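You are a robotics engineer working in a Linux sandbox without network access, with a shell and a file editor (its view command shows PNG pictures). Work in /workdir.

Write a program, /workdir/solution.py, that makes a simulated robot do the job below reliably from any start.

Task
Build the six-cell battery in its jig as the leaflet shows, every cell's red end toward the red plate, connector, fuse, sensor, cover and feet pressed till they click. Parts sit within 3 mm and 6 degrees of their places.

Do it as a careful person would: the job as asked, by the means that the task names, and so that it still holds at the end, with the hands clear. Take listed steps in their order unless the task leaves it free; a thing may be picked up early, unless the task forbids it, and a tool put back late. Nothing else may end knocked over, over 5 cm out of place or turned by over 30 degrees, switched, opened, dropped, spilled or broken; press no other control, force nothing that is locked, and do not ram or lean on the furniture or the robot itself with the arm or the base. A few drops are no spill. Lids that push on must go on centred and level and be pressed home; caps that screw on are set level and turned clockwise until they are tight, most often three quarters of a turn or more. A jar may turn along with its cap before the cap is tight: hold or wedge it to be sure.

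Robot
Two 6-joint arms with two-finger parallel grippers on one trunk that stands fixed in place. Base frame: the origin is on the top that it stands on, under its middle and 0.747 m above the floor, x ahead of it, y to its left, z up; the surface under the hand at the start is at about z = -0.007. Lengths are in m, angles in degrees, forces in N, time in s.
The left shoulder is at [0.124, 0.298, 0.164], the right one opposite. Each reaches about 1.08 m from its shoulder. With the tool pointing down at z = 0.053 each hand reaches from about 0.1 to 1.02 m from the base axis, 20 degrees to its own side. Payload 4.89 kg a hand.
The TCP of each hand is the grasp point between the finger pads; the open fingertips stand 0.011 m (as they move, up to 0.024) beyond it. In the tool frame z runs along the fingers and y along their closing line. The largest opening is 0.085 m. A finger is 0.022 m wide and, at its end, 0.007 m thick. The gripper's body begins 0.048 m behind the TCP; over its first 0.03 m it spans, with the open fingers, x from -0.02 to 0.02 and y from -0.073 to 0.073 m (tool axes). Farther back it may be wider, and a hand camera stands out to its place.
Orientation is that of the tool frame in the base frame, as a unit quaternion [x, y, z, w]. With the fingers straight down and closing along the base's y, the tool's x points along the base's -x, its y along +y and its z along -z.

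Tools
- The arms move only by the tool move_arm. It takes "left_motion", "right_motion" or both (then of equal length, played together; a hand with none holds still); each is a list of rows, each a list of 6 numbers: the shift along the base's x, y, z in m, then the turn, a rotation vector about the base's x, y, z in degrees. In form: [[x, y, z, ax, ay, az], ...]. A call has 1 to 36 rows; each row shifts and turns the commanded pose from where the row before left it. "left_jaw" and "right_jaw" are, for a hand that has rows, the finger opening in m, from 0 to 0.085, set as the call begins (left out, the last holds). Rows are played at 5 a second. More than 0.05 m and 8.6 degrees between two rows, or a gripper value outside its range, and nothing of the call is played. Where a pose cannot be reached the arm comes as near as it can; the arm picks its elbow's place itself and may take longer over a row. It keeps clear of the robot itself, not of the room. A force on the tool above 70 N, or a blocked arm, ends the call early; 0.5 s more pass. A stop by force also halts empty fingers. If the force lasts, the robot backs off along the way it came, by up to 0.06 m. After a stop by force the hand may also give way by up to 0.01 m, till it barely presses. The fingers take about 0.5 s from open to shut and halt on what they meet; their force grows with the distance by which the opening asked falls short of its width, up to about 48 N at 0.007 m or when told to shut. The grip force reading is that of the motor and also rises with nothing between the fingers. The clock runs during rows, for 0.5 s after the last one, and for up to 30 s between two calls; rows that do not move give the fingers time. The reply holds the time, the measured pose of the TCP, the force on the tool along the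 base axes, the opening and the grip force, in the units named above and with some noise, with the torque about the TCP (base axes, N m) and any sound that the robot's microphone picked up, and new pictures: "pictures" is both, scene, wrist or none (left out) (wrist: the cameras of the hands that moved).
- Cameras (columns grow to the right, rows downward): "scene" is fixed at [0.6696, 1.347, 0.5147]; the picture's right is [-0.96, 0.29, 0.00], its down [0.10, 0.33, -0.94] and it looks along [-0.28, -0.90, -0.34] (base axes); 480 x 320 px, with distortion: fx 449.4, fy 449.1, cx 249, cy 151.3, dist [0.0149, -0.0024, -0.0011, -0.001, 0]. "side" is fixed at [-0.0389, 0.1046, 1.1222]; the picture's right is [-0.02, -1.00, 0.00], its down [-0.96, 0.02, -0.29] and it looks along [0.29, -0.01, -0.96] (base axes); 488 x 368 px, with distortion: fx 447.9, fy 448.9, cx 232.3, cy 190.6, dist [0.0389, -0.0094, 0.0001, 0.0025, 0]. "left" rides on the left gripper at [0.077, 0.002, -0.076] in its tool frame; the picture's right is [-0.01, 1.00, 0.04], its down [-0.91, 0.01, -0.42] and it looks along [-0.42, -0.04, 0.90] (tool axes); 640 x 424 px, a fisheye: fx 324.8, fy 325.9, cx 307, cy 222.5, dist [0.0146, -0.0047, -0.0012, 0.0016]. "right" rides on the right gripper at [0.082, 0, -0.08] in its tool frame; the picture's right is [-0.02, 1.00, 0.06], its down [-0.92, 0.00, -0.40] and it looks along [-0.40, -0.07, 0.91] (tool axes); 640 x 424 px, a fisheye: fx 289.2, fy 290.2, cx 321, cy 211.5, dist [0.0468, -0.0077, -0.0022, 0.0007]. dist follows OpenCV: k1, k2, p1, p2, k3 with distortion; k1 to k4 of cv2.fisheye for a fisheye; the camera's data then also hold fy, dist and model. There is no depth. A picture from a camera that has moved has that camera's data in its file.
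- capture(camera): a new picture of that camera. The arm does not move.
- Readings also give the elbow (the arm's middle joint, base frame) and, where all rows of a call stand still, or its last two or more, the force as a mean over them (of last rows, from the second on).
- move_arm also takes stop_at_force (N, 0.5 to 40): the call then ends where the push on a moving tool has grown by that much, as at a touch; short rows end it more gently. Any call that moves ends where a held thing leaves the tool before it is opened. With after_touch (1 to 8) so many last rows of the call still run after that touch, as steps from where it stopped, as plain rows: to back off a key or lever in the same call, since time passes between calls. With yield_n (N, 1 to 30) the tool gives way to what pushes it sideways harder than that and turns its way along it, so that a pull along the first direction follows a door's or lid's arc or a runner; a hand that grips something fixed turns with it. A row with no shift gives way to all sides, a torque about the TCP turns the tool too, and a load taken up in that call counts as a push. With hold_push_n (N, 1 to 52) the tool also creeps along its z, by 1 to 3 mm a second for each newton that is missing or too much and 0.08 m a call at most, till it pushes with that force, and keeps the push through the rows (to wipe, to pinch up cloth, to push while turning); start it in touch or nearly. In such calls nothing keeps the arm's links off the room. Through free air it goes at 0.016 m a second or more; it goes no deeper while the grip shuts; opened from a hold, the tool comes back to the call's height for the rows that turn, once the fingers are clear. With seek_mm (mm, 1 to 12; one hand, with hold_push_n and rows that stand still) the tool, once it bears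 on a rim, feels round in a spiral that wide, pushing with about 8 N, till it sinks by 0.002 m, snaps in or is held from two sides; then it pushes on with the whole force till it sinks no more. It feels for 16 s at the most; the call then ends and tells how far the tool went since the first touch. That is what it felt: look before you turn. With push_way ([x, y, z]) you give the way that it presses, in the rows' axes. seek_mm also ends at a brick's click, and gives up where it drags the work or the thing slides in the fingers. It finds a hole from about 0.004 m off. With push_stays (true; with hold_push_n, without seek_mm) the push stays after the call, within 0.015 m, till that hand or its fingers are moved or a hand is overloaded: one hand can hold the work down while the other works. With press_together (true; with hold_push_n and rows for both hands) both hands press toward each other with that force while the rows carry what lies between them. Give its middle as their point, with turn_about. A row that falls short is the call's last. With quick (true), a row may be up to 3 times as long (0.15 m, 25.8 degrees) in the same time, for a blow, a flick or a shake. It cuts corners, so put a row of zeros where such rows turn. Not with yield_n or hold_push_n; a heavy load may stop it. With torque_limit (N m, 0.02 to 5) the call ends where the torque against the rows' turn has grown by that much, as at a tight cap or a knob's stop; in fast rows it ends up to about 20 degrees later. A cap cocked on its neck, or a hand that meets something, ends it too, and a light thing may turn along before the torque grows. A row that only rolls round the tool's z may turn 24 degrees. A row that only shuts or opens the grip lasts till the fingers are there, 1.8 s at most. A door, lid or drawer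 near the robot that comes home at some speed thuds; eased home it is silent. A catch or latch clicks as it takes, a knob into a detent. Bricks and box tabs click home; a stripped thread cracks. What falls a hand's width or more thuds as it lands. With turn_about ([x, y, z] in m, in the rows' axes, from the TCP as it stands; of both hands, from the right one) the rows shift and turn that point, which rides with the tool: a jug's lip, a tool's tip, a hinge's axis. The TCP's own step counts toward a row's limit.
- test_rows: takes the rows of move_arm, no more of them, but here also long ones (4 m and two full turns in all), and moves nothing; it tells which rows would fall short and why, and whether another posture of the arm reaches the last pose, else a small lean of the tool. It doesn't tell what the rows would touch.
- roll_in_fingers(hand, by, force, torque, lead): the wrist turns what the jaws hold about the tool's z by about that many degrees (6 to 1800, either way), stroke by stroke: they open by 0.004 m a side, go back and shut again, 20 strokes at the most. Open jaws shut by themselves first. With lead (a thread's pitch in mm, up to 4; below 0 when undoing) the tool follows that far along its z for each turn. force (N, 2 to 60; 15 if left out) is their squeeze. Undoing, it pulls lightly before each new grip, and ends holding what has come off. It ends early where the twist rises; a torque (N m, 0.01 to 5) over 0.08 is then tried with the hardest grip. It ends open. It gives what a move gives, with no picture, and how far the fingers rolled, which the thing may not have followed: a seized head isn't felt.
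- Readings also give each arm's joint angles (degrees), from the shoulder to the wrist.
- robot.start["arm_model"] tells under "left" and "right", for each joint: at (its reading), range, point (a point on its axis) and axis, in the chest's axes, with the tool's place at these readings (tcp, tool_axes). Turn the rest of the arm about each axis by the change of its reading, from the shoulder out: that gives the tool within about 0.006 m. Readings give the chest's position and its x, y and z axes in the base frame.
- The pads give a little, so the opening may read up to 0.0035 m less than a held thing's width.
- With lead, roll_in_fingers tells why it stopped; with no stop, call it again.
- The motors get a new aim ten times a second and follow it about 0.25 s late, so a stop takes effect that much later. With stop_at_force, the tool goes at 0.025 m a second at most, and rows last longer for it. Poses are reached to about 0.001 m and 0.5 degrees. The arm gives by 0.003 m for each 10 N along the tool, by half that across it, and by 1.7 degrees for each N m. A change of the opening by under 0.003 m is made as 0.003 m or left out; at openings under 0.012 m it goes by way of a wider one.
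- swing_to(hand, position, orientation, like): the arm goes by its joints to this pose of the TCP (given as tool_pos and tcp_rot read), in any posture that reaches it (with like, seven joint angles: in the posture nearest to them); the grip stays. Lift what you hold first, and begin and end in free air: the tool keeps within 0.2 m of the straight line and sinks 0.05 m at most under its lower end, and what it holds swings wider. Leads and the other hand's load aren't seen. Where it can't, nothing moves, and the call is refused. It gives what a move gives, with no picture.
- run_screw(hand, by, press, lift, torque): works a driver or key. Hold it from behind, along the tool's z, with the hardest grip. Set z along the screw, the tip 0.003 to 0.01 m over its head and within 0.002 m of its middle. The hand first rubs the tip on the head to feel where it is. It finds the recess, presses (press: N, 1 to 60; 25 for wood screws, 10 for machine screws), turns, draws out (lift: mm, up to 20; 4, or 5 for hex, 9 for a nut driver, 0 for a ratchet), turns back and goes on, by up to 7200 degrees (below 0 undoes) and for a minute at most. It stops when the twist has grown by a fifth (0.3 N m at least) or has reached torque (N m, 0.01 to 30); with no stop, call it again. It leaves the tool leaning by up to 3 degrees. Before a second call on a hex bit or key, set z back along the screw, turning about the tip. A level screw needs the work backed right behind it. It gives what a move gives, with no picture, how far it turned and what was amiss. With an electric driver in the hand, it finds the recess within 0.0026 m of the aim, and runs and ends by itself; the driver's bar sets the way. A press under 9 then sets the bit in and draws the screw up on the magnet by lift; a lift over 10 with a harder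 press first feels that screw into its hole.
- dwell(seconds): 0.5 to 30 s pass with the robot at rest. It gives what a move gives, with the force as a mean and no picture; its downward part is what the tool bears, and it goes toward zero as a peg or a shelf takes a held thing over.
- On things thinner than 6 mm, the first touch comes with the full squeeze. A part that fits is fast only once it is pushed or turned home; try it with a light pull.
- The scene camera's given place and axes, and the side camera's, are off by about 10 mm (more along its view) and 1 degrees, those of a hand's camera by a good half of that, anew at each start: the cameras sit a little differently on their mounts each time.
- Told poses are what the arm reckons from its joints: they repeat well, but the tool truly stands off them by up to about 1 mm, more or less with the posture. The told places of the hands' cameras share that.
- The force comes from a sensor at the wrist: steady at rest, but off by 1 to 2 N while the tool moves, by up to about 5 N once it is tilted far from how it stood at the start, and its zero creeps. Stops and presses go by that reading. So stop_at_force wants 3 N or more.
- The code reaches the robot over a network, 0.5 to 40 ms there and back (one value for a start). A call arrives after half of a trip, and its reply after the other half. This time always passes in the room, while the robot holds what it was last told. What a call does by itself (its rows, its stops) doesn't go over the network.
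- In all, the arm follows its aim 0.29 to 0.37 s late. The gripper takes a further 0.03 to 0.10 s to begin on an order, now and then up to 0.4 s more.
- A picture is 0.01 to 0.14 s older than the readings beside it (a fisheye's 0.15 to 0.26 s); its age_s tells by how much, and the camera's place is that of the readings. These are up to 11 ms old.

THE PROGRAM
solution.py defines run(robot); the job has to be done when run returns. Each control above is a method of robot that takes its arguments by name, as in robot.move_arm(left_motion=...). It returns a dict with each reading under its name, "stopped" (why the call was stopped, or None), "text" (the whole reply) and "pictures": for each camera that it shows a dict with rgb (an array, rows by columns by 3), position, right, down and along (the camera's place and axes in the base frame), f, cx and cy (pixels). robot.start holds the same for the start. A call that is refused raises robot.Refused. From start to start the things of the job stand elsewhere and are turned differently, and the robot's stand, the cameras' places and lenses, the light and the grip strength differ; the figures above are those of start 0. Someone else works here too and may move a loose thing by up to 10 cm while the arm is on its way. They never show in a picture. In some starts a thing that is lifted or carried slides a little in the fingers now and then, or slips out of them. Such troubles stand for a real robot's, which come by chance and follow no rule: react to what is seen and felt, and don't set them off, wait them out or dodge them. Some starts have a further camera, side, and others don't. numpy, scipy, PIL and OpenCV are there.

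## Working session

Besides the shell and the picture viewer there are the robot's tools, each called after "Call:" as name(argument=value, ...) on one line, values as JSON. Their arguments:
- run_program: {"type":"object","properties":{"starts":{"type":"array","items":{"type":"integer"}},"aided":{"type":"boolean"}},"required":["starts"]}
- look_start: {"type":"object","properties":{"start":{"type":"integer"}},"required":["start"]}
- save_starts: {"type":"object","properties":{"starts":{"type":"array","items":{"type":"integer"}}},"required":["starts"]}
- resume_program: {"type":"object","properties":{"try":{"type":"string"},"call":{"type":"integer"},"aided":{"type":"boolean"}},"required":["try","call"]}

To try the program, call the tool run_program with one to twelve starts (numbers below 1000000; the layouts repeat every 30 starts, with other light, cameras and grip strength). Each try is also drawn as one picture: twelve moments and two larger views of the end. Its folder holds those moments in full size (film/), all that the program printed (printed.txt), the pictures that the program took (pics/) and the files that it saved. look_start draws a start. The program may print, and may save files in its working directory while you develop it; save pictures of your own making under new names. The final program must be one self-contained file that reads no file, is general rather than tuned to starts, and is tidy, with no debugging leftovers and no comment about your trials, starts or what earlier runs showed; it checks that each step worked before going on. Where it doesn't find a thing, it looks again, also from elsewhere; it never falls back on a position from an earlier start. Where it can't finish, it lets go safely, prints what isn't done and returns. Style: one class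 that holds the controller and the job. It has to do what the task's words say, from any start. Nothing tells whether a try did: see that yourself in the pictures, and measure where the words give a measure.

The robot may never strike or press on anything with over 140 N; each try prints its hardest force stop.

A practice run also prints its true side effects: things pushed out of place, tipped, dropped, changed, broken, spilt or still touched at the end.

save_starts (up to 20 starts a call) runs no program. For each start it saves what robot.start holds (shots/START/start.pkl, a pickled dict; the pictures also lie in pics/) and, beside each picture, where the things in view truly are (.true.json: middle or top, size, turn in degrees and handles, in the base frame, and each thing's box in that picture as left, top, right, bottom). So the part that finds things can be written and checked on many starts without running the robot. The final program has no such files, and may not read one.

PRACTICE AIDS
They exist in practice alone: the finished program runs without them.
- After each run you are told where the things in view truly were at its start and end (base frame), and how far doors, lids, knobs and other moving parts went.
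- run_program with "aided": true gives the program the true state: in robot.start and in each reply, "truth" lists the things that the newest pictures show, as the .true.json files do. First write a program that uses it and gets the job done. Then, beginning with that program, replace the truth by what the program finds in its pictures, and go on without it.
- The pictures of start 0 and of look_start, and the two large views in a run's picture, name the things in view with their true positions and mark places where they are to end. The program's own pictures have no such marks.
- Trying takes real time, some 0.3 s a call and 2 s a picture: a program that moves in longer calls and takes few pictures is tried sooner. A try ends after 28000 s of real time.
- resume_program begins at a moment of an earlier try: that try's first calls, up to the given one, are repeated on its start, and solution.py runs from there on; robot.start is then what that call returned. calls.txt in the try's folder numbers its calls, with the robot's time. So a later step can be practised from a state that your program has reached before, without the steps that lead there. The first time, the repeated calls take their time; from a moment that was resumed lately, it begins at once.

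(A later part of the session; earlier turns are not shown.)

```bash
cd /workdir && cat src/i_job.py
```

```text
    # ------------------------------------------------------------ handling

    def pick(self, plan):
        """Takes hold of a part as planned."""
        part, hand = plan.part, plan.hand
        hover = self.hovering(part.frame @ plan.grasp, 0.015)
        wide = self.best_room(hand, hover[None])[0] > 0.009
        self.confirm(part, self.read(self.picture(hover, hand, WIDEST if wide else plan.opening)))
        relief, grip = widened(self.relief(part), 1), part.frame @ plan.grasp
        spare, spare_open = (headroom(relief, grip, gripper_points(opening)) for opening in (plan.width, plan.opening))
        self.move(hand, jaw=plan.opening, rest=1)
        early = self.move(hand, [shifted(grip, 0.022 * EZ)], rest=2, stop_at_force=LIGHT_PUSH)
        feel = spare_open + 0.002 if min(spare, spare_open) < 0.0018 else 0
        touch = 0.022 if early else self.lower(grip, 0.003, feel)
        if touch is not None:
            if touch > 0.003:
                self.doubts.append((part.frame, part.kind.model.half + 0.04))
                raise RuntimeError(f"a finger landed on something beside the {part.kind.name}")
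            part.frame = shifted(part.frame, np.clip(touch + spare_open, -0.002, 0.002) * EZ)
            stretch = (tip_reach(plan.opening) - tip_reach(plan.width)) * grip[2, 2]
            grip = shifted(grip, (touch + stretch + np.clip(spare - 0.0005, 0.0002, 0.0015)) * EZ)
        if feel or touch is not None:
            self.move(hand, [grip])
        self.move(hand, jaw=plan.width - SQUEEZE, rest=3)
        if not self.holds(plan):
            raise RuntimeError(f"the fingers didn't close on the {part.kind.name}")
        planned = inverse(plan.grasp)
        self.load = altered(plan, held=shifted(planned, (inverse(self.tool(hand)) @ part.frame - planned)[:3, 3] * [1, 0, 1]))

    def sight_load(self, view):
        """Measures how the part sits in the fingers, where it may have slid; most likely that is downward."""
        load, view = self.load, self.read(frame_view(altered(view), self.mount[view.hand], 0))
        if not self.holds(load):
            raise RuntimeError(f"the {load.part.kind.name} has slipped out")
        model = load.part.kind.model
        ends = with_edges(model, np.abs(unit(model.spans) @ load.held[0, :3]) < 0.8)
        view.odd[:], view.sure[:] = np.maximum(view.odd, 0.6), 1
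        view = marked(altered(view, rim=self.rim), model, (view.tool @ load.held)[:3, 3], ())
        spread = 1, 0.15, 2, 0.3, min(2, 0.02 / np.abs(load.held[0, :3] * model.half).max()), 0.3

        def fit(shape, start, windows):
            step, support = fit_edges(lambda step: [(view, view.camera, shape, view.tool @ nudged(load.held, start + step), ())], spread, windows)
            return start + step, support[0]

        starts = [(x, 0, z, 0, 0, 0) for x, z in SLIDES]
        if load.part.kind.name == "board":
            starts += [step_between(load.held, pose(axes=turn(EZ, twist)) @ load.held) for twist in (4, -4)]
        steps, supports = map(np.array, zip(*[fit(model, start, (4, 3, 2, 1.5)) for start in starts]))
        merits = supports + [fit(ends, step, ())[1] for step in steps] + pose_scores(ends, view.tool @ nudged(load.held, steps), [view])[1]
        doubts = np.minimum(0.06 * np.abs(steps[:, 0]), 0.35) + np.maximum(0.02 * steps[:, 2], -0.12 * steps[:, 2]) + 0.1 * np.abs(steps[:, 5])
        load.held = nudged(load.held, steps[np.argmax(merits - doubts)])

    def sight_jig(self, view):
        """Measures the shell's place in the jig; returns the correction for where this arm reckons the jig to be."""
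        host = (self.fitted("cover") + self.fitted("shell"))[:1]
        fronts = [(part.kind.model, part.frame) for part in self.fitted()]
        if self.load:
            fronts.append((self.load.part.kind.model, view.tool @ self.load.held))

        def unpack(values):
            return [nudged(self.jig, step) @ inverse(self.jig) for step in (values[:6], np.r_[values[6:8], 0, 0, 0, values[8]])]

        def scene(values):
            error, slide = unpack(values)
            return [(view, view.camera, self.jig_shape, error @ self.jig, fronts)] + [
                (view, view.camera, part.kind.model, error @ slide @ part.frame, [each for each in fronts if each[1] is not part.frame]) for part in host]

        values, _ = fit_edges(scene, (1, 1, 0.5, 0.15, 0.15, 0.3, 0.3, 0.3, 0.15), (5, 3, 2, 1.5))
        error, slide = unpack(values)
        for part in self.fitted():
            part.frame = slide @ part.frame
        return error

    def set_down(self, goal):
        """Puts the held part down on the bench at a pose."""
        hand, load = self.hand, self.load
        self.sight_load(self.picture(self.hovering(goal @ inverse(load.held), 0.015)))
        hover, touch = self.aim[hand], self.lower(goal @ inverse(load.held), 0.005, 0.004)
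        if touch is not None and touch > 0.006:
            self.doubts.append((goal, load.part.kind.model.half + 0.04))
            self.move(hand, [hover])
            raise RuntimeError(f"something lies where the {load.part.kind.name} was to go")
        self.load, load.part.frame, load.part.presses = None, goal, 0
        self.move(hand, jaw=load.width + RELEASE, rest=2)
        self.move(hand, [self.hovering(self.aim[hand])], load.opening)

    def feel_in(self, place, clear, mouth, beyond):
        """Lowers the held part toward its place, and beside it for as long as it lands on a rim.

        Returns the place over which it has entered, or None.
        """
        hand, touches = self.hand, []
        spots = shifted(place, PECKS @ place[:3, :2].T * (MM, MM, 0))
        for count in range(len(spots) + 1):
            rim = max([0] + [each for each in touches if each < clear + 0.005])
            inside = max(mouth, min(mouth + 0.0015, rim - 0.0007), min(mouth + 0.004, rim - 0.0045))
            last = count == len(spots) or min(touches, default=inside) < inside
            spot = spots[np.argmin(touches + 0.3 * MM * np.linalg.norm(PECKS[:count], axis=1)) if last else count]
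            above = shifted(spot, (max([clear] + touches) + 0.003) * EZ)
            self.move(hand, [shifted(self.aim[hand], max((above - self.aim[hand])[2, 3], 0) * EZ), above], rest=1)
            touch = self.lower(spot, clear + MM, beyond, ENTRY_FORCE)
            if touch is None or self.clicked or touch < inside + 0.0007 * last:
                return spot
            if last or count > 3 and min(touches) > clear + 0.005:
                return None
            touches.append(touch)

    def insert(self):
        """Puts the held part into its seat."""
        load, hand = self.load, self.hand
        kind, relief = load.part.kind, widened(self.relief(load.part), 1)
        entry = -headroom(widened(relief, 4), load.goal, np.vstack([kind.model.corners, kind.model.middles]))
        self.go(hand, self.hovering(load.goal @ inverse(load.held), 0.015))
        self.clicked = False
        for _ in range(2):
            if self.move(hand, [shifted(load.goal @ inverse(load.held), (entry + 0.008) * EZ)], stop_at_force=ENTRY_FORCE):
                self.rise(0.005)
            view = self.picture()
            self.sight_load(view)
            error = self.sight_jig(view)
            load.goal = error @ self.seat_pose(kind, load.seat) @ load.twin
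            place = load.goal @ inverse(load.held)
            spare = headroom(relief, inverse(error) @ place, gripper_points(load.width, load.width + RELEASE)) - MM
            drop = max(-spare, 0)
            entered = self.feel_in(shifted(place, drop * EZ), entry - drop, max(kind.catch - drop, 0.0024), np.clip(spare, 0, 0.006))
            if entered is not None:
                return self.push_home(shifted(entered, -drop * EZ), -spare - MM / 2, error)
            gap = entry + 0.008 - (self.aim[hand] - place)[2, 3]
            self.rise(max(gap, 0.004))
            if gap < 0.003:
                break
        self.doubts.append(self.site)
        raise RuntimeError(f"the {kind.name} didn't go into its seat")

    def push_home(self, place, floor, error):
        """Pushes on the held part, which has entered its seat, lets go of it, and presses it if it hasn't clicked.

        From here on it is never pulled back, as it might take the shell with it.
        """
        load, self.load = self.load, None
        part, kind = load.part, load.part.kind
        part.frame = self.seat_pose(kind, load.seat)
        self.bear_down(place, *((HARDEST_PUSH, max(floor, -0.006)) if kind.catch else (LIGHT_PUSH, max(floor, 0) + MM)))
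        self.move(self.hand, jaw=load.width + RELEASE, rest=2)
        self.rise(0.03)
        self.press(part, load.seat, error)

    def press(self, part, seat, error):
        """Feels whether a part is down in its seat, and presses it with the shut fingers till it is or till it clicks."""
        hand, kind = self.hand, part.kind
        frame, proud = self.seat_pose(kind, seat), 0
        if not (kind.catch and self.clicked):
            tops = self.pressing_poses(hand, part, placed(frame, kind.crown), [heading(self.aim[hand][:3, 1]) - 90])
            if not len(tops):
                raise RuntimeError(f"the {hand} hand can't press the {kind.name}")
            top = error @ tops[0]
            self.move(hand, [shifted(top, 0.024 * EZ)], 0, rest=2)
            proud, part.presses = self.lower(top, 0.009, 0.004), part.presses + 1
            if proud is not None and kind.catch and -0.0025 < proud < 0.011:
                proud = self.bear_down(top, HARDEST_PUSH, -0.003)
            elif proud is not None and 0.0015 < proud < 0.011:
                self.bear_down(top, 2 * LIGHT_PUSH, MM)
                self.rise(0.012)
                proud = self.lower(top, 0.009, 0.004)
            self.rise(0.012)
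        silent = kind.catch and not self.clicked
        if proud is not None and abs(proud) < (0.0012 * (part.presses > 1) if silent else 0.0025):
            if silent:
                print(f"The {kind.name} is pressed right down, but no click was heard.")
            part.frame, part.seat = frame, seat
            self.map_battery()
        self.move(hand, [self.hovering(self.aim[hand], 0.015)])
        if part.seat is None:
            self.doubts += [self.site] * bool(part.presses == 2 or proud is None or proud > 0.006)
            raise RuntimeError(f"the {kind.name} isn't home in its seat")

    def pressing_poses(self, hand, part, spot, headings, leans=(12, 22)):
        """Poses, the most upright first, in which a hand's shut fingers bear on a spot of a part and on nothing else."""
        slants = [(0, 0)] + [lean * np.array(way) for lean in leans for way in ((1, 0), (-1, 0), (0, 1), (0, -1))]
        tools = []
        for (lean, roll), way, shift in itertools.product(slants, headings, (0, 4, -4)):
            axes = turn(EZ, way) @ turn(EY, lean) @ turn(EX, roll) @ DOWN
            corner = np.r_[-np.sign(axes[2, :2].round(2)) * (PAD_WIDTH / 2, PAD_THICKNESS), tip_reach(0)]
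            tools.append(pose(spot - axes @ corner + axes[:, 0] * (MM, MM, 0) * shift, axes))
        tools = np.array(tools)
        free = headroom(widened(self.relief(part), 2), tools, gripper_points(0)) > -MM / 2
        return tools[free & (self.ease(hand, tools, 0) > -1)]

    def press_in_place(self, part, seat):
        """Presses home a part that lies in a seat without being held."""
        self.clicked = False
        for hand in (self.hand, OTHER[self.hand]):
            frame = self.seat_pose(part.kind, seat)
            for top in self.pressing_poses(hand, part, placed(frame, part.kind.crown), heading(frame[:3, 0]) + np.array([0, 180, 90, -90]))[:1]:
                return self.press(part, seat, self.sight_jig(self.picture(self.hovering(top, 0.015), hand, 0.06)))
        raise RuntimeError(f"no hand reaches the {part.kind.name}")

    def drags(self, part):
        """Ways to draw a part along the bench toward more room, as (hand, pose on its top, shift), best first."""
        model, relief = part.kind.model, self.relief(part)
        points = placed(part.frame, np.vstack([model.corners, model.points]))
        pulls = turn(np.outer(range(0, 360, 20), EZ)) @ EX * DRAG
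        track = points + (np.linspace(0.2, 1, 9)[:, None] * pulls[:, None])[:, :, None]
        free = (under(-widened(-relief, 1), track) - track[..., 2]).max((1, 2)) < 0.0015
        hemmed = (under(widened(relief, 14), track[:, -1]) > points[:, 2].min() + 0.002).mean(1)
        nearest = np.min([np.linalg.norm((track[:, -1] - foot)[..., :2], axis=-1) for foot in (*BASE.values(), 0)], (0, 2))
        spots = placed(part.frame, np.outer((0, 0.6, -0.6), model.half * EX))
        spots[:, 2] = under(widened(self.relief(), 3), spots)
        ways = []
        for hand, spot in itertools.product(SIDE, spots):
            tops, whim = self.pressing_poses(hand, part, spot, range(0, 360, 30), (15, 30, 45)), self.chance.normal(0, 0.15)
            for pull, gain in zip(pulls[free], (np.minimum(nearest, 0.25) - 0.02 * hemmed)[free]) if len(tops) else ():
                ease = np.minimum(self.ease(hand, tops, 0), self.ease(hand, shifted(tops, pull), 0))
                merits = 60 * gain + ease - tops[:, 2, 2] + 200 * (spot - spots[0]) @ pull + whim
                able = (ease > -1) & (headroom(relief, shifted(tops, pull), gripper_points(0)) > 0)
                ways += [(merit, hand, top, pull) for merit, top in zip(merits[able], tops[able])]
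        return [way[1:] for way in sorted(ways, key=lambda way: -way[0])]

    def drag(self, part):
        """Draws a part that can't be gripped where it lies a little way along, under the shut fingers."""
        for hand, top, pull in self.drags(part)[:1]:
            self.go(hand, self.hovering(top, 0.015), 0)
            self.move(hand, [shifted(top, 0.02 * EZ)], rest=2)
            touch = self.lower(top, 0.006, 0.006)
            if touch is not None:
                self.move(hand, shifted(top, (touch - MM) * EZ + np.outer(np.linspace(0, 1, 12), pull)), stop_at_force=2 * LIGHT_PUSH)
                part.frame = shifted(part.frame, (self.aim[hand] - top)[:3, 3] * [1, 1, 0])
            return self.move(hand, [shifted(self.aim[hand], 0.015 * EZ), self.hovering(self.aim[hand], 0.015)])
        raise RuntimeError(f"there is no way to take the {part.kind.name}")

    def hand_over(self):
        """Passes the held part to the other hand, which takes it by its faces."""
        give, take = self.load, self.load.taker
        self.sight_load(self.picture(give.goal @ give.grasp))
        grip = shifted(take.grip, (self.tool(give.hand) @ give.held - give.goal)[:3, 3])
        clear = pose(-0.04 * EZ)
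        self.go(take.hand, grip @ clear, take.opening)
        if not self.move(take.hand, [grip], stop_at_force=TOUCH_FORCE):
            self.move(take.hand, jaw=0, rest=3)
        passed = self.holds(take) and self.holds(give)
        leaves, self.load = (give, altered(take, held=inverse(take.grasp))) if passed else (take, give)
        self.move(leaves.hand, jaw=leaves.width + 0.014, rest=2)
        self.move(leaves.hand, [self.aim[leaves.hand] @ clear @ clear])
        self.hand = self.load.hand
        if not passed:
            raise RuntimeError(f"the other hand didn't get the {give.part.kind.name}")

    def let_go(self):
        """Draws the hand up, and puts back what it still holds."""
        with contextlib.suppress(RuntimeError):
            if not self.load:
                self.move(self.hand, jaw=self.opening(self.hand) + 0.006, rest=1)
            self.move(self.hand, [shifted(self.aim[self.hand], 0.015 * EZ), self.hovering(self.aim[self.hand], 0.015)])
        if self.load:
            self.put_back()

    def recover(self, knock):
        """After a failed step, lets go, and looks for the leaflet if it may have been shifted and for what has slipped out."""
        load, tool = self.load, self.aim[self.hand]
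        slipped = load and not self.holds(load)
        if slipped:
            self.load, load.part.frame = None, self.settled(load.part.kind.model, tool @ load.held)
        self.let_go()
        self.knocks += knock
        if self.knocks > 2:
            raise RuntimeError("the arms keep running into something")
        with contextlib.suppress(RuntimeError):
            if knock or box_gap(tool[:3, 3], *self.boxes[0]) < 0.06:
                self.draw_up()
                self.find_leaflet()
            if slipped and (load.seat is None or np.linalg.norm((load.part.frame - load.goal)[:2, 3]) > 0.01):
                self.find_again(load.part, load.part.frame[:3, 3])

    def put_back(self):
        """Puts the held part down where it was taken, else on a free spot, else right below the hand."""
        hand, load = self.hand, self.load
        model, carried = load.part.kind.model, self.aim[hand] @ load.held
        spare = pose(np.array(self.free_spots(load.part, self.relief(load.part))), self.levelled(load.part.kind, carried)[:3, :3])
        for goal in [load.part.frame] * all(part is not load.part for part in self.in_the_way()) + list(self.settled(model, spare)):
            with contextlib.suppress(RuntimeError):
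                if self.load and self.holds(load):
                    self.set_down(goal)
        if self.load:
            load.part.frame = self.settled(model, self.aim[hand] @ load.held)
            with contextlib.suppress(RuntimeError):
                self.lower(load.part.frame @ inverse(load.held))
            self.load = None
            with contextlib.suppress(RuntimeError):
                self.move(hand, jaw=load.width + RELEASE, rest=2)
                self.rise(0.05)

    # ------------------------------------------------------------ the job

    def advance(self, part, stages):
        """Makes one move with a loose part, or with a neighbour that hems it in; one that is hard to take goes to a free spot first."""
        kind = part.kind
        self.examine(part)
        seat = self.seat_under(part) if 0 in stages else None
        if seat is not None and not part.presses and not kind.sign:
            return self.press_in_place(part, seat)
        misses = sum(box_gap(tool[:3, 3], part.frame, kind.model.half) < 0.03 for _, tool in self.failed)
        awkward = seat is None and misses % 4 > 1 and kind.model.half[0] < 0.1
        plan = self.plan(part, part.frame, sorted(stages, key=lambda stage: awkward and stage == 0))
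        if not plan:
            neighbours = without(self.loose_within(part.frame, kind.model.half + 0.025), part)
            if seat is not None:
                return self.press_in_place(part, seat)
            if not neighbours or 0 not in stages:
                self.failed = []
                return self.drag(part)
            return self.advance(neighbours[self.chance.integers(len(neighbours))], (1, 2, 3))
        self.failed.append((plan.hand, part.frame @ plan.grasp))
        self.pick(plan)
        place = plan.goal @ inverse(self.load.held)
        if seat is not None and seat == plan.seat and kind.catch > (part.frame - plan.goal)[2, 3] > -kind.catch:
            self.clicked, self.idle = False, self.force()
            return self.push_home(place, -0.003, pose())
        self.move(self.hand, [shifted(self.aim[self.hand], 0.015 * EZ), self.hovering(self.aim[self.hand], 0.015)])
        if plan.taker:
            self.hand_over()
        if plan.seat is None:
            self.set_down(plan.goal)
        else:
            self.insert()
        self.failed.pop()

    def loose_within(self, frame, half):
        return [part for part in self.loose() if box_gap(placed(part.frame, part.kind.model.points), frame, half).min() < 0]

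    def in_the_way(self):
        """The loose parts that lie where the battery is built, and the large ones that lie on others."""
        return self.loose_within(*self.site) + [part for part in self.loose("shell") + self.loose("cover") if self.beneath(part)]

    def fit(self, name):
        """Fits all parts of a kind, after clearing the jig of others."""
        kind, self.failed, self.searches = self.kinds[name], [], 0
        for _ in range(32 + 4 * len(kind.seats)):
            if not self.free_seats(kind):
                return
            try:
                while self.doubts:
                    self.check_place(*self.doubts.pop())
                strays = sorted(self.in_the_way(), key=lambda part: (not self.beneath(part), part.kind is kind))
                part = strays[0] if strays else self.fetch(name)
                self.advance(part, range(any(stray.kind is not kind for stray in strays), 4))
            except self.troubles as trouble:
                print(f"{name}: {trouble}")
                self.recover(isinstance(trouble, InterruptedError))
        if self.free_seats(kind):
            raise RuntimeError(f"the {name} couldn't be fitted")

    def build(self):
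        """Does the job step by step, draws the hands away, and tells what is left undone."""
        names = [name for step in STEPS for name in step]
        try:
            self.get_bearings()
            while names:
                self.fit(names[0])
                names.pop(0)
        except self.troubles as trouble:
            print(f"Stopping: {trouble}")
        with contextlib.suppress(*self.troubles):
            self.let_go()
            self.rise(0.08)
        print("Not fitted: " + ", ".join(names) if names else "The battery is built.")


def run(robot):
    BatteryBuilder(robot).build()
```

```bash
cd /workdir && cat src/e_robot.py
```

```text
# ---------------------------------------------------------------- the controller and the job

SURVEY = ((-84, 0.3), (-62, 0.36), (-36, 0.36), (-10, 0.36), (16, 0.36), (42, 0.36), (68, 0.36))
COMBED = np.array([(x, y, 0) for x in (-0.38, -0.25, -0.07, 0.07, 0.25, 0.38) for y in ((-0.03, 0.1) if abs(x) > 0.1 else (0, 0))])
UNSEEN = [(pose((0.5, -1.12, 0)), np.array([2, 0.5, 2])), (pose((1, 0, 0)), np.array([0.5, 2, 0.295]))]
SLIDING = (3, 3, 0.01, 0.01, 0.01, 4)
BLIND_HEIGHT, TRAVEL_HEIGHT, BERTH, STEEPEST = 0.34, 0.042, 0.02, -0.44
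TOUCH_FORCE, ENTRY_FORCE, LIGHT_PUSH, HARDEST_PUSH = 4.5, 8, 12, 58
PECKS = np.array([(0, 0), (1.4, 0), (-1.4, 0), (0, 1.2), (0, -1.2), (2.8, 0), (-2.8, 0), (1.5, 1.3), (-1.5, -1.3), (1.5, -1.3), (-1.5, 1.3)])
SLIDES = (0, 0), (0, 2.5), (0, 5), (3, 0), (-3, 0), (5.5, 0), (-5.5, 0), (8, 0), (-8, 0)
SQUEEZE, RELEASE, DRAG = 0.008, 0.004, 0.035


class BatteryBuilder:
    """Drives both arms and builds the battery.

    A step that fails raises RuntimeError and is tried anew; an arm that runs into something raises InterruptedError.
    """

    def __init__(self, robot):
        self.robot, self.reply = robot, robot.start
        self.troubles = RuntimeError, InterruptedError, ValueError, IndexError, robot.Refused
        self.chance = np.random.default_rng(0)
        self.mount = {hand: pose() for hand in SIDE}
        self.offset = {hand: np.zeros(3) for hand in SIDE}
        self.aim = {hand: self.tool(hand) for hand in SIDE}
        self.balance, self.rays, self.lens = {}, {}, {}
        self.level, self.scale, self.knocks, self.searches = 0.0, 1.0, 0, 0
        self.parts, self.failed, self.dismissed, self.doubts = [], [], [], []
        self.boxes = UNSEEN
        self.readings, self.refused = {hand: 1 for hand in SIDE}, {hand: [] for hand in SIDE}
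        self.hand, self.load, self.clicked, self.idle = "right", None, False, np.zeros(3)

    # ------------------------------------------------------------ moving

    def tool(self, hand):
        return pose(self.reply[hand + "_tool_pos"] + self.offset[hand], Rotation.from_quat(self.reply[hand + "_tcp_rot"]).as_matrix())

    def opening(self, hand):
        return self.reply[hand + "_opening"]

    def force(self):
        return np.array(self.reply[self.hand + "_contact_force"])

    def holds(self, plan):
        """Whether the fingers stand as far apart as the part that they are to hold is wide."""
        return max(plan.width - 0.004, 0.4 * plan.width) < self.opening(plan.hand) < plan.width + 0.003

    def passable(self, hand, targets):
        """Asks the robot whether a hand can go through poses, and notes where it can't."""
        poses = rows_through(self.aim[hand], targets)[1]
        poses = poses[np.linspace(0, len(poses) - 1, min(len(poses), 37)).round().astype(int)]
        rows = [(step_between(first, second) * ROW_UNITS).tolist() for first, second in zip(poses, poses[1:])]
        text = self.robot.test_rows(**{hand + "_motion": rows})["text"] if rows else ""
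        short = re.search(hand + r" hand would fall short\D*(\d+)", text)
        if short:
            self.refused[hand].append((poses[int(short[1])], self.aim[OTHER[hand]], "other arm" in text))
        return not short

    def move(self, hand, targets=(), jaw=None, rest=0, pictures="none", **options):
        """Moves a hand straight through poses; tells whether a touch that was asked for, or a click, ended the move."""
        if not self.passable(hand, targets):
            raise RuntimeError(f"the {hand} arm can't go that way")
        rows, poses = rows_through(self.aim[hand], targets)
        rows += [[0.0] * 6] * rest
        if jaw is not None:
            options[hand + "_jaw"] = float(np.clip(jaw, 0, WIDEST))
        for first in range(-36 * ((len(rows) + 35) // 36), 0, 36):
            motion = {hand + "_motion": rows[first:first + 36 or None]}
            self.reply = self.robot.move_arm(**motion, **options, pictures=pictures if first == -36 else "none")
            click = any(sound in str(self.reply.get("heard")) for sound in ("click", "snap"))
            self.clicked |= click
            if self.reply["stopped"] or "out of reach" in self.reply["text"]:
                self.aim[hand], self.readings[hand] = self.tool(hand), 0
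                if (click or "stop_at_force" in options) and self.reply["stopped"] and (not self.load or self.holds(self.load)):
                    return True
                knock = re.search("passed its limit|blocked", str(self.reply["stopped"]))
                raise (InterruptedError if knock else RuntimeError)(f"the {hand} arm stopped short: {self.reply['stopped']}")
        self.aim[hand] = poses[-1]
        return False

    def gaps(self, hand, tools, other, opening=WIDEST, load=None, low=False):
        """For each tool pose, the gaps left to each box, to the robot and to the bench; low poses may near the bench."""
        links, bulk = arm_state(hand, tools, opening)[1][:, 3:], LINK_BULK[3:]
        gaps = [robot_clearance(hand, tools, other, opening) - 0.004]
        if self.refused[hand]:
            own, others, crowded = map(np.array, zip(*self.refused[hand]))
            apart = np.maximum(posture_gap(hand, tools, own), 0.5 * crowded * posture_gap(OTHER[hand], other, others))
            gaps.append((apart.min(1) - 3) * MM)
        if load:
            half = load.part.kind.model.half
            cargo = placed(np.reshape(tools, (-1, 4, 4)) @ load.held, CORNERS * half).reshape(-1, 2, 4, 3).swapaxes(1, 2)
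            links, bulk = np.hstack([links, cargo]), np.r_[bulk, [0] * 4]
            bodies = np.hstack([POST, arm_state(hand, self.aim[hand])[1][:, :1], arm_state(OTHER[hand], other)[1]])
            gaps.append(link_gaps(cargo, bulk[-4:], bodies, np.r_[POST_BULK, LINK_BULK[0], LINK_BULK]).min((1, 2)))
        points = np.linspace(links[:, :, 0], links[:, :, 1], 7)
        heights = points[..., 2] - bulk - self.level
        gaps.append(heights[..., :4].min((0, 2)) - 0.03 if low else heights.min((0, 2)) - TRAVEL_HEIGHT)
        return np.array([(box_gap(points, *box) - np.maximum(bulk, 0.008)).min((0, 2)) for box in self.boxes] + gaps)

    def room(self, hand, tools, other, opening=WIDEST, **details):
        return self.gaps(hand, tools, other, opening, **details).min(0)

    def best_room(self, hand, tools, **details):
        """The room at each tool pose once the other arm has made way."""
        room = np.full(len(tools), -1.0)
        for park in self.parks(OTHER[hand]):
            tight = room < 0.01
            if tight.any():
                room[tight] = np.maximum(room[tight], self.room(hand, tools[tight], park, **details))
        return room

    def parks(self, hand):
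        """The raised poses in which an arm can wait."""
        parks = tool_poses(hand, PARK_JOINTS)
        return parks[self.room(hand, parks, tool_poses(OTHER[hand], PARK_JOINTS)[1]) > 0.01]

    def route(self, hand, goal, other, **details):
        """A free path for one arm while the other stands at a pose, or None."""
        start = self.aim[hand]
        first, last = self.gaps(hand, [start, goal], other, **details).T - MM
        berth = np.clip(last, 0, BERTH * (np.arange(len(last)) < len(self.boxes)))
        apart = min(ARMS_APART, *arm_gap(hand, [start, goal], other)) - 0.004
        top = max(start[2, 3], goal[2, 3])

        def free(tools):
            least = np.minimum(first, berth * (attempt < 60))
            return (self.gaps(hand, tools, other, **details).T >= least).all() and arm_gap(hand, tools, other).min() > apart

        for attempt in range(120):
            if attempt % 60 < 5:
                stops = [shifted(end, (top - end[2, 3] + 0.008 * (attempt % 60 - 1) ** 2) * EZ) for end in (start, goal) if attempt % 60]
            else:
                ends = arm_state(hand, [start, goal])[0]
                lure = ends[::-1] if attempt % 3 == 0 else EASY_JOINTS + ends * [1, 0, 0, 0, 0, 1]
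                lure = lure + self.chance.normal(0, min(attempt / 2, 20), (2, 6))
                stops = tool_poses(hand, ends + self.chance.uniform(0, 1, (2, 6)) * (lure - ends))
                stops[:, 2, 3] = np.minimum(stops[:, 2, 3], top + (0.0006 if details.get("load") else 0.004) * attempt)
            stops = [start, *stops, goal]
            if free(stops):
                path = np.concatenate([arc(hand, a, b) for a, b in zip(stops, stops[1:]) if b is goal or not np.allclose(a, b)])
                if free(path) and free(between(np.concatenate([[start], path]))):
                    return path
        return None

    def clear_way(self, hand, goal, opening):
        """A path to a pose, once the other arm has been parked out of its way; or None."""
        other, busy = OTHER[hand], self.load and self.load.hand != hand
        details = {"opening": opening, "load": None if busy else self.load}
        parks = [] if busy else list(self.parks(other))
        parks.insert(0 if hand == self.hand else len(parks), self.aim[other])
        parks.sort(key=lambda park: -min(ARMS_APART, *arm_gap(hand, [goal, shifted(goal, -0.05 * EZ)], park)))
        for park, _ in itertools.product(parks, range(2)):
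            stays = posture_gap(other, park, self.aim[other]) < 0.5
            if self.room(hand, goal, park, **details)[0] < 0:
                continue
            away = [] if stays else self.route(other, park, self.aim[hand])
            path = None if away is None else self.route(hand, goal, park, **details)
            if path is not None and self.passable(other, away):
                self.move(other, away)
                if self.passable(hand, path):
                    return path
        return None

    def go(self, hand, goal, jaw=None, **options):
        """Takes a hand through free air to a pose; if it is in the other arm's way, it first draws back."""
        opening = self.opening(hand) if jaw is None else jaw
        path = self.clear_way(hand, goal, opening)
        if path is None and self.best_room(hand, goal[None], opening=opening)[0] > 0:
            low = tool_poses(hand, EASY_JOINTS + arm_state(hand, goal)[0] * [0.2, 0, 0, 0, 0, 1])[0]
            low[2, 3] = self.level + 0.12
            back = self.clear_way(hand, low if self.load else self.parks(hand)[0], opening)
            if back is not None:
                self.move(hand, back)
                path = self.clear_way(hand, goal, opening)
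        if path is None:
            raise RuntimeError(f"there is no free way for the {hand} arm")
        self.hand = hand
        self.move(hand, path, jaw, **options)

    def lower(self, goal, before=0.004, beyond=0.0, force=TOUCH_FORCE):
        """Feels down to a pose, slowly at the end; returns how far above it the hand touched, or None."""
        hand, self.idle = self.hand, self.force()
        heights = np.r_[np.arange(min(before, (self.aim[hand] - goal)[2, 3]), -beyond, -1.2 * MM), -beyond]
        if not self.move(hand, shifted(goal, heights[:, None] * EZ), stop_at_force=force, rest=2):
            return None
        touch = (self.tool(hand) - goal)[2, 3]
        self.aim[hand], self.readings[hand] = shifted(goal, touch * EZ), 1
        return touch

    def bear_down(self, goal, limit, floor):
        """From a touch, pushes straight down over a pose till just past a click, or to a force or a height; returns the height reached."""
        hand, home = self.hand, False
        for count in range(30):
            miss, force = step_between(self.tool(hand), goal), self.force() - self.idle
            if home or force[2] > (min(limit, 25) if self.clicked else limit) or -miss[2] * MM < floor:
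                break
            home = self.clicked
            rocking = (-1) ** count * (force[2] > 45) * goal[:3, 1]
            step = np.r_[np.clip(0.6 * miss[:2] + 0.1 * force[:2], -0.8, 0.8), -2.4 if force[2] < 20 else -1.6, 0.6 * miss[3:] + rocking]
            self.move(hand, nudged(self.aim[hand], np.outer((1 / 3, 2 / 3, 1), step)))
        self.move(hand, [self.tool(hand)])
        return -miss[2] * MM

    def rise(self, height, **options):
        self.move(self.hand, [shifted(self.aim[self.hand], height * EZ)], **options)

    def draw_up(self):
        """Raises both hands straight up, above the leaflet."""
        for hand in SIDE:
            with contextlib.suppress(RuntimeError):
                self.move(hand, [shifted(self.aim[hand], max(BLIND_HEIGHT - self.aim[hand][2, 3], MM) * EZ)])

    def hovering(self, tools, hanging=0.0):
        """The poses raised, and drawn back if they lean, till fingers and what hangs that far below them can travel."""
        lowest = tools[..., 2, 3] + 0.024 * tools[..., 2, 2] - 0.011 * np.abs(tools[..., 2, 0]) - 0.045 * np.abs(tools[..., 2, 1])
        rise = np.maximum(self.level + TRAVEL_HEIGHT + 0.01 + hanging - lowest, 0.025)
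        return shifted(tools, rise[..., None] * EZ - tools[..., :3, 2] * (0.04, 0.04, 0))

    # ------------------------------------------------------------ looking

    def picture(self, goal=None, hand=None, jaw=None):
        """A view from a hand, at a pose that it first goes to or where it stands."""
        hand = hand or self.hand
        if goal is None:
            self.move(hand, rest=2, pictures="wrist")
        else:
            self.go(hand, goal, jaw, rest=2, pictures="wrist")
        self.readings[hand] = min(self.readings[hand] + 1, 6)
        self.aim[hand] = nudged(self.aim[hand], step_between(self.aim[hand], self.tool(hand)) / self.readings[hand])
        shot = self.reply["pictures"][hand]
        axes = Rotation.from_matrix(np.stack([shot["right"], shot["down"], shot["along"]], 1)).as_matrix()
        told = pose(shot["position"] + self.offset[hand], axes)
        view = Record(hand=hand, told=told, image=np.uint8(shot["rgb"]), focal=np.array([shot["f"], shot["fy"]]),
                      centre=np.array([shot["cx"], shot["cy"]]), distortion=shot["dist"], opening=self.opening(hand),
                      tool=told @ inverse(self.lens[hand]) if hand in self.lens else self.tool(hand), other=self.tool(OTHER[hand]))
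        return frame_view(view, self.mount[hand])

    def look(self, spot, side=None, slant=28, distance=0.17, hands=tuple(SIDE)):
        """A view of a spot, from about that slant and distance and, where it can be, from that side."""
        options = []
        for hand, farther in itertools.product(hands, (0, 0.04, 0.1)):
            axes = np.array([turn(EZ, way) @ turn(EY, lean) @ turn(EX, roll) @ DOWN
                             for way in range(0, 360, 20) for lean in (-20, -8, 0, 12, 24) for roll in (-18, 0, 18)])
            tools = pose(spot - axes @ placed(self.lens[hand], (distance + farther) * unit(np.array([0, -0.12, 1]))), axes)
            eyes = (tools @ self.lens[hand])[:, :3, 3]
            rays, (joints, links) = unit(eyes - spot), arm_state(hand, tools)
            screens = np.hstack([links[:, :3], np.broadcast_to(POST, links[:, :3].shape)])
            gap = (segment_gap(eyes[:, None], spot + 0.02 * rays[:, None], screens[:, :, 0], screens[:, :, 1]) - np.r_[LINK_BULK[:3], POST_BULK]).min(1)
            gap = np.minimum(gap, box_gap(np.linspace(eyes, spot + 0.03 * rays, 8), *self.boxes[0]).min(0) + 0.02)
            berth = self.gaps(hand, tools, self.aim[OTHER[hand]])[:len(self.boxes)].min(0)
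            cost = (np.abs(joints - arm_state(hand, self.aim[hand])[0]).max(1) / 150 + 1.2 * (hand != self.hand) + 25 * farther
                    + np.abs(np.degrees(np.arccos(rays[:, 2])) - slant) / 12 + np.abs(tools[:, 2, 1]) + 200 * np.maximum(0.02 - gap, 0))
            cost += 50 * np.maximum(BERTH + 0.01 - berth, 0)
            if side is not None:
                cost += np.abs(wrapped(heading(rays) - side)) / 25
            free = self.best_room(hand, tools) > 0.006
            options += zip(cost[free], itertools.repeat(hand), tools[free])
        for _, hand, goal in sorted(options, key=lambda option: option[0])[:40:8]:
            with contextlib.suppress(RuntimeError):
                return self.picture(goal, hand, WIDEST)
        raise RuntimeError("no hand can look there")

    def sweep(self, hand, stops, shift):
        """Views from an arm that swings round its base."""
        views = []
        for pan, reach in stops:
            way = SIDE[hand] * (pan + shift)
            for nearer in (0, 0.04, 0.08):
                place = BASE[hand] * [1, 1, 0] + turn(EZ, way) @ EX * (reach - nearer) + 0.26 * EZ
                with contextlib.suppress(RuntimeError):
                    views.append(self.picture(pose(place, turn(EZ, way + SIDE[hand] * 90) @ turn(EY, 15) @ DOWN), hand, WIDEST))
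                    break
        return views

    def survey(self, shift, stops=SURVEY):
        """Views of the whole bench, from a sweep of each arm."""
        first = min(SIDE, key=lambda hand: SIDE[hand] * self.aim[hand][1, 3])
        return self.sweep(first, stops, shift) + self.sweep(OTHER[first], stops, shift)
```

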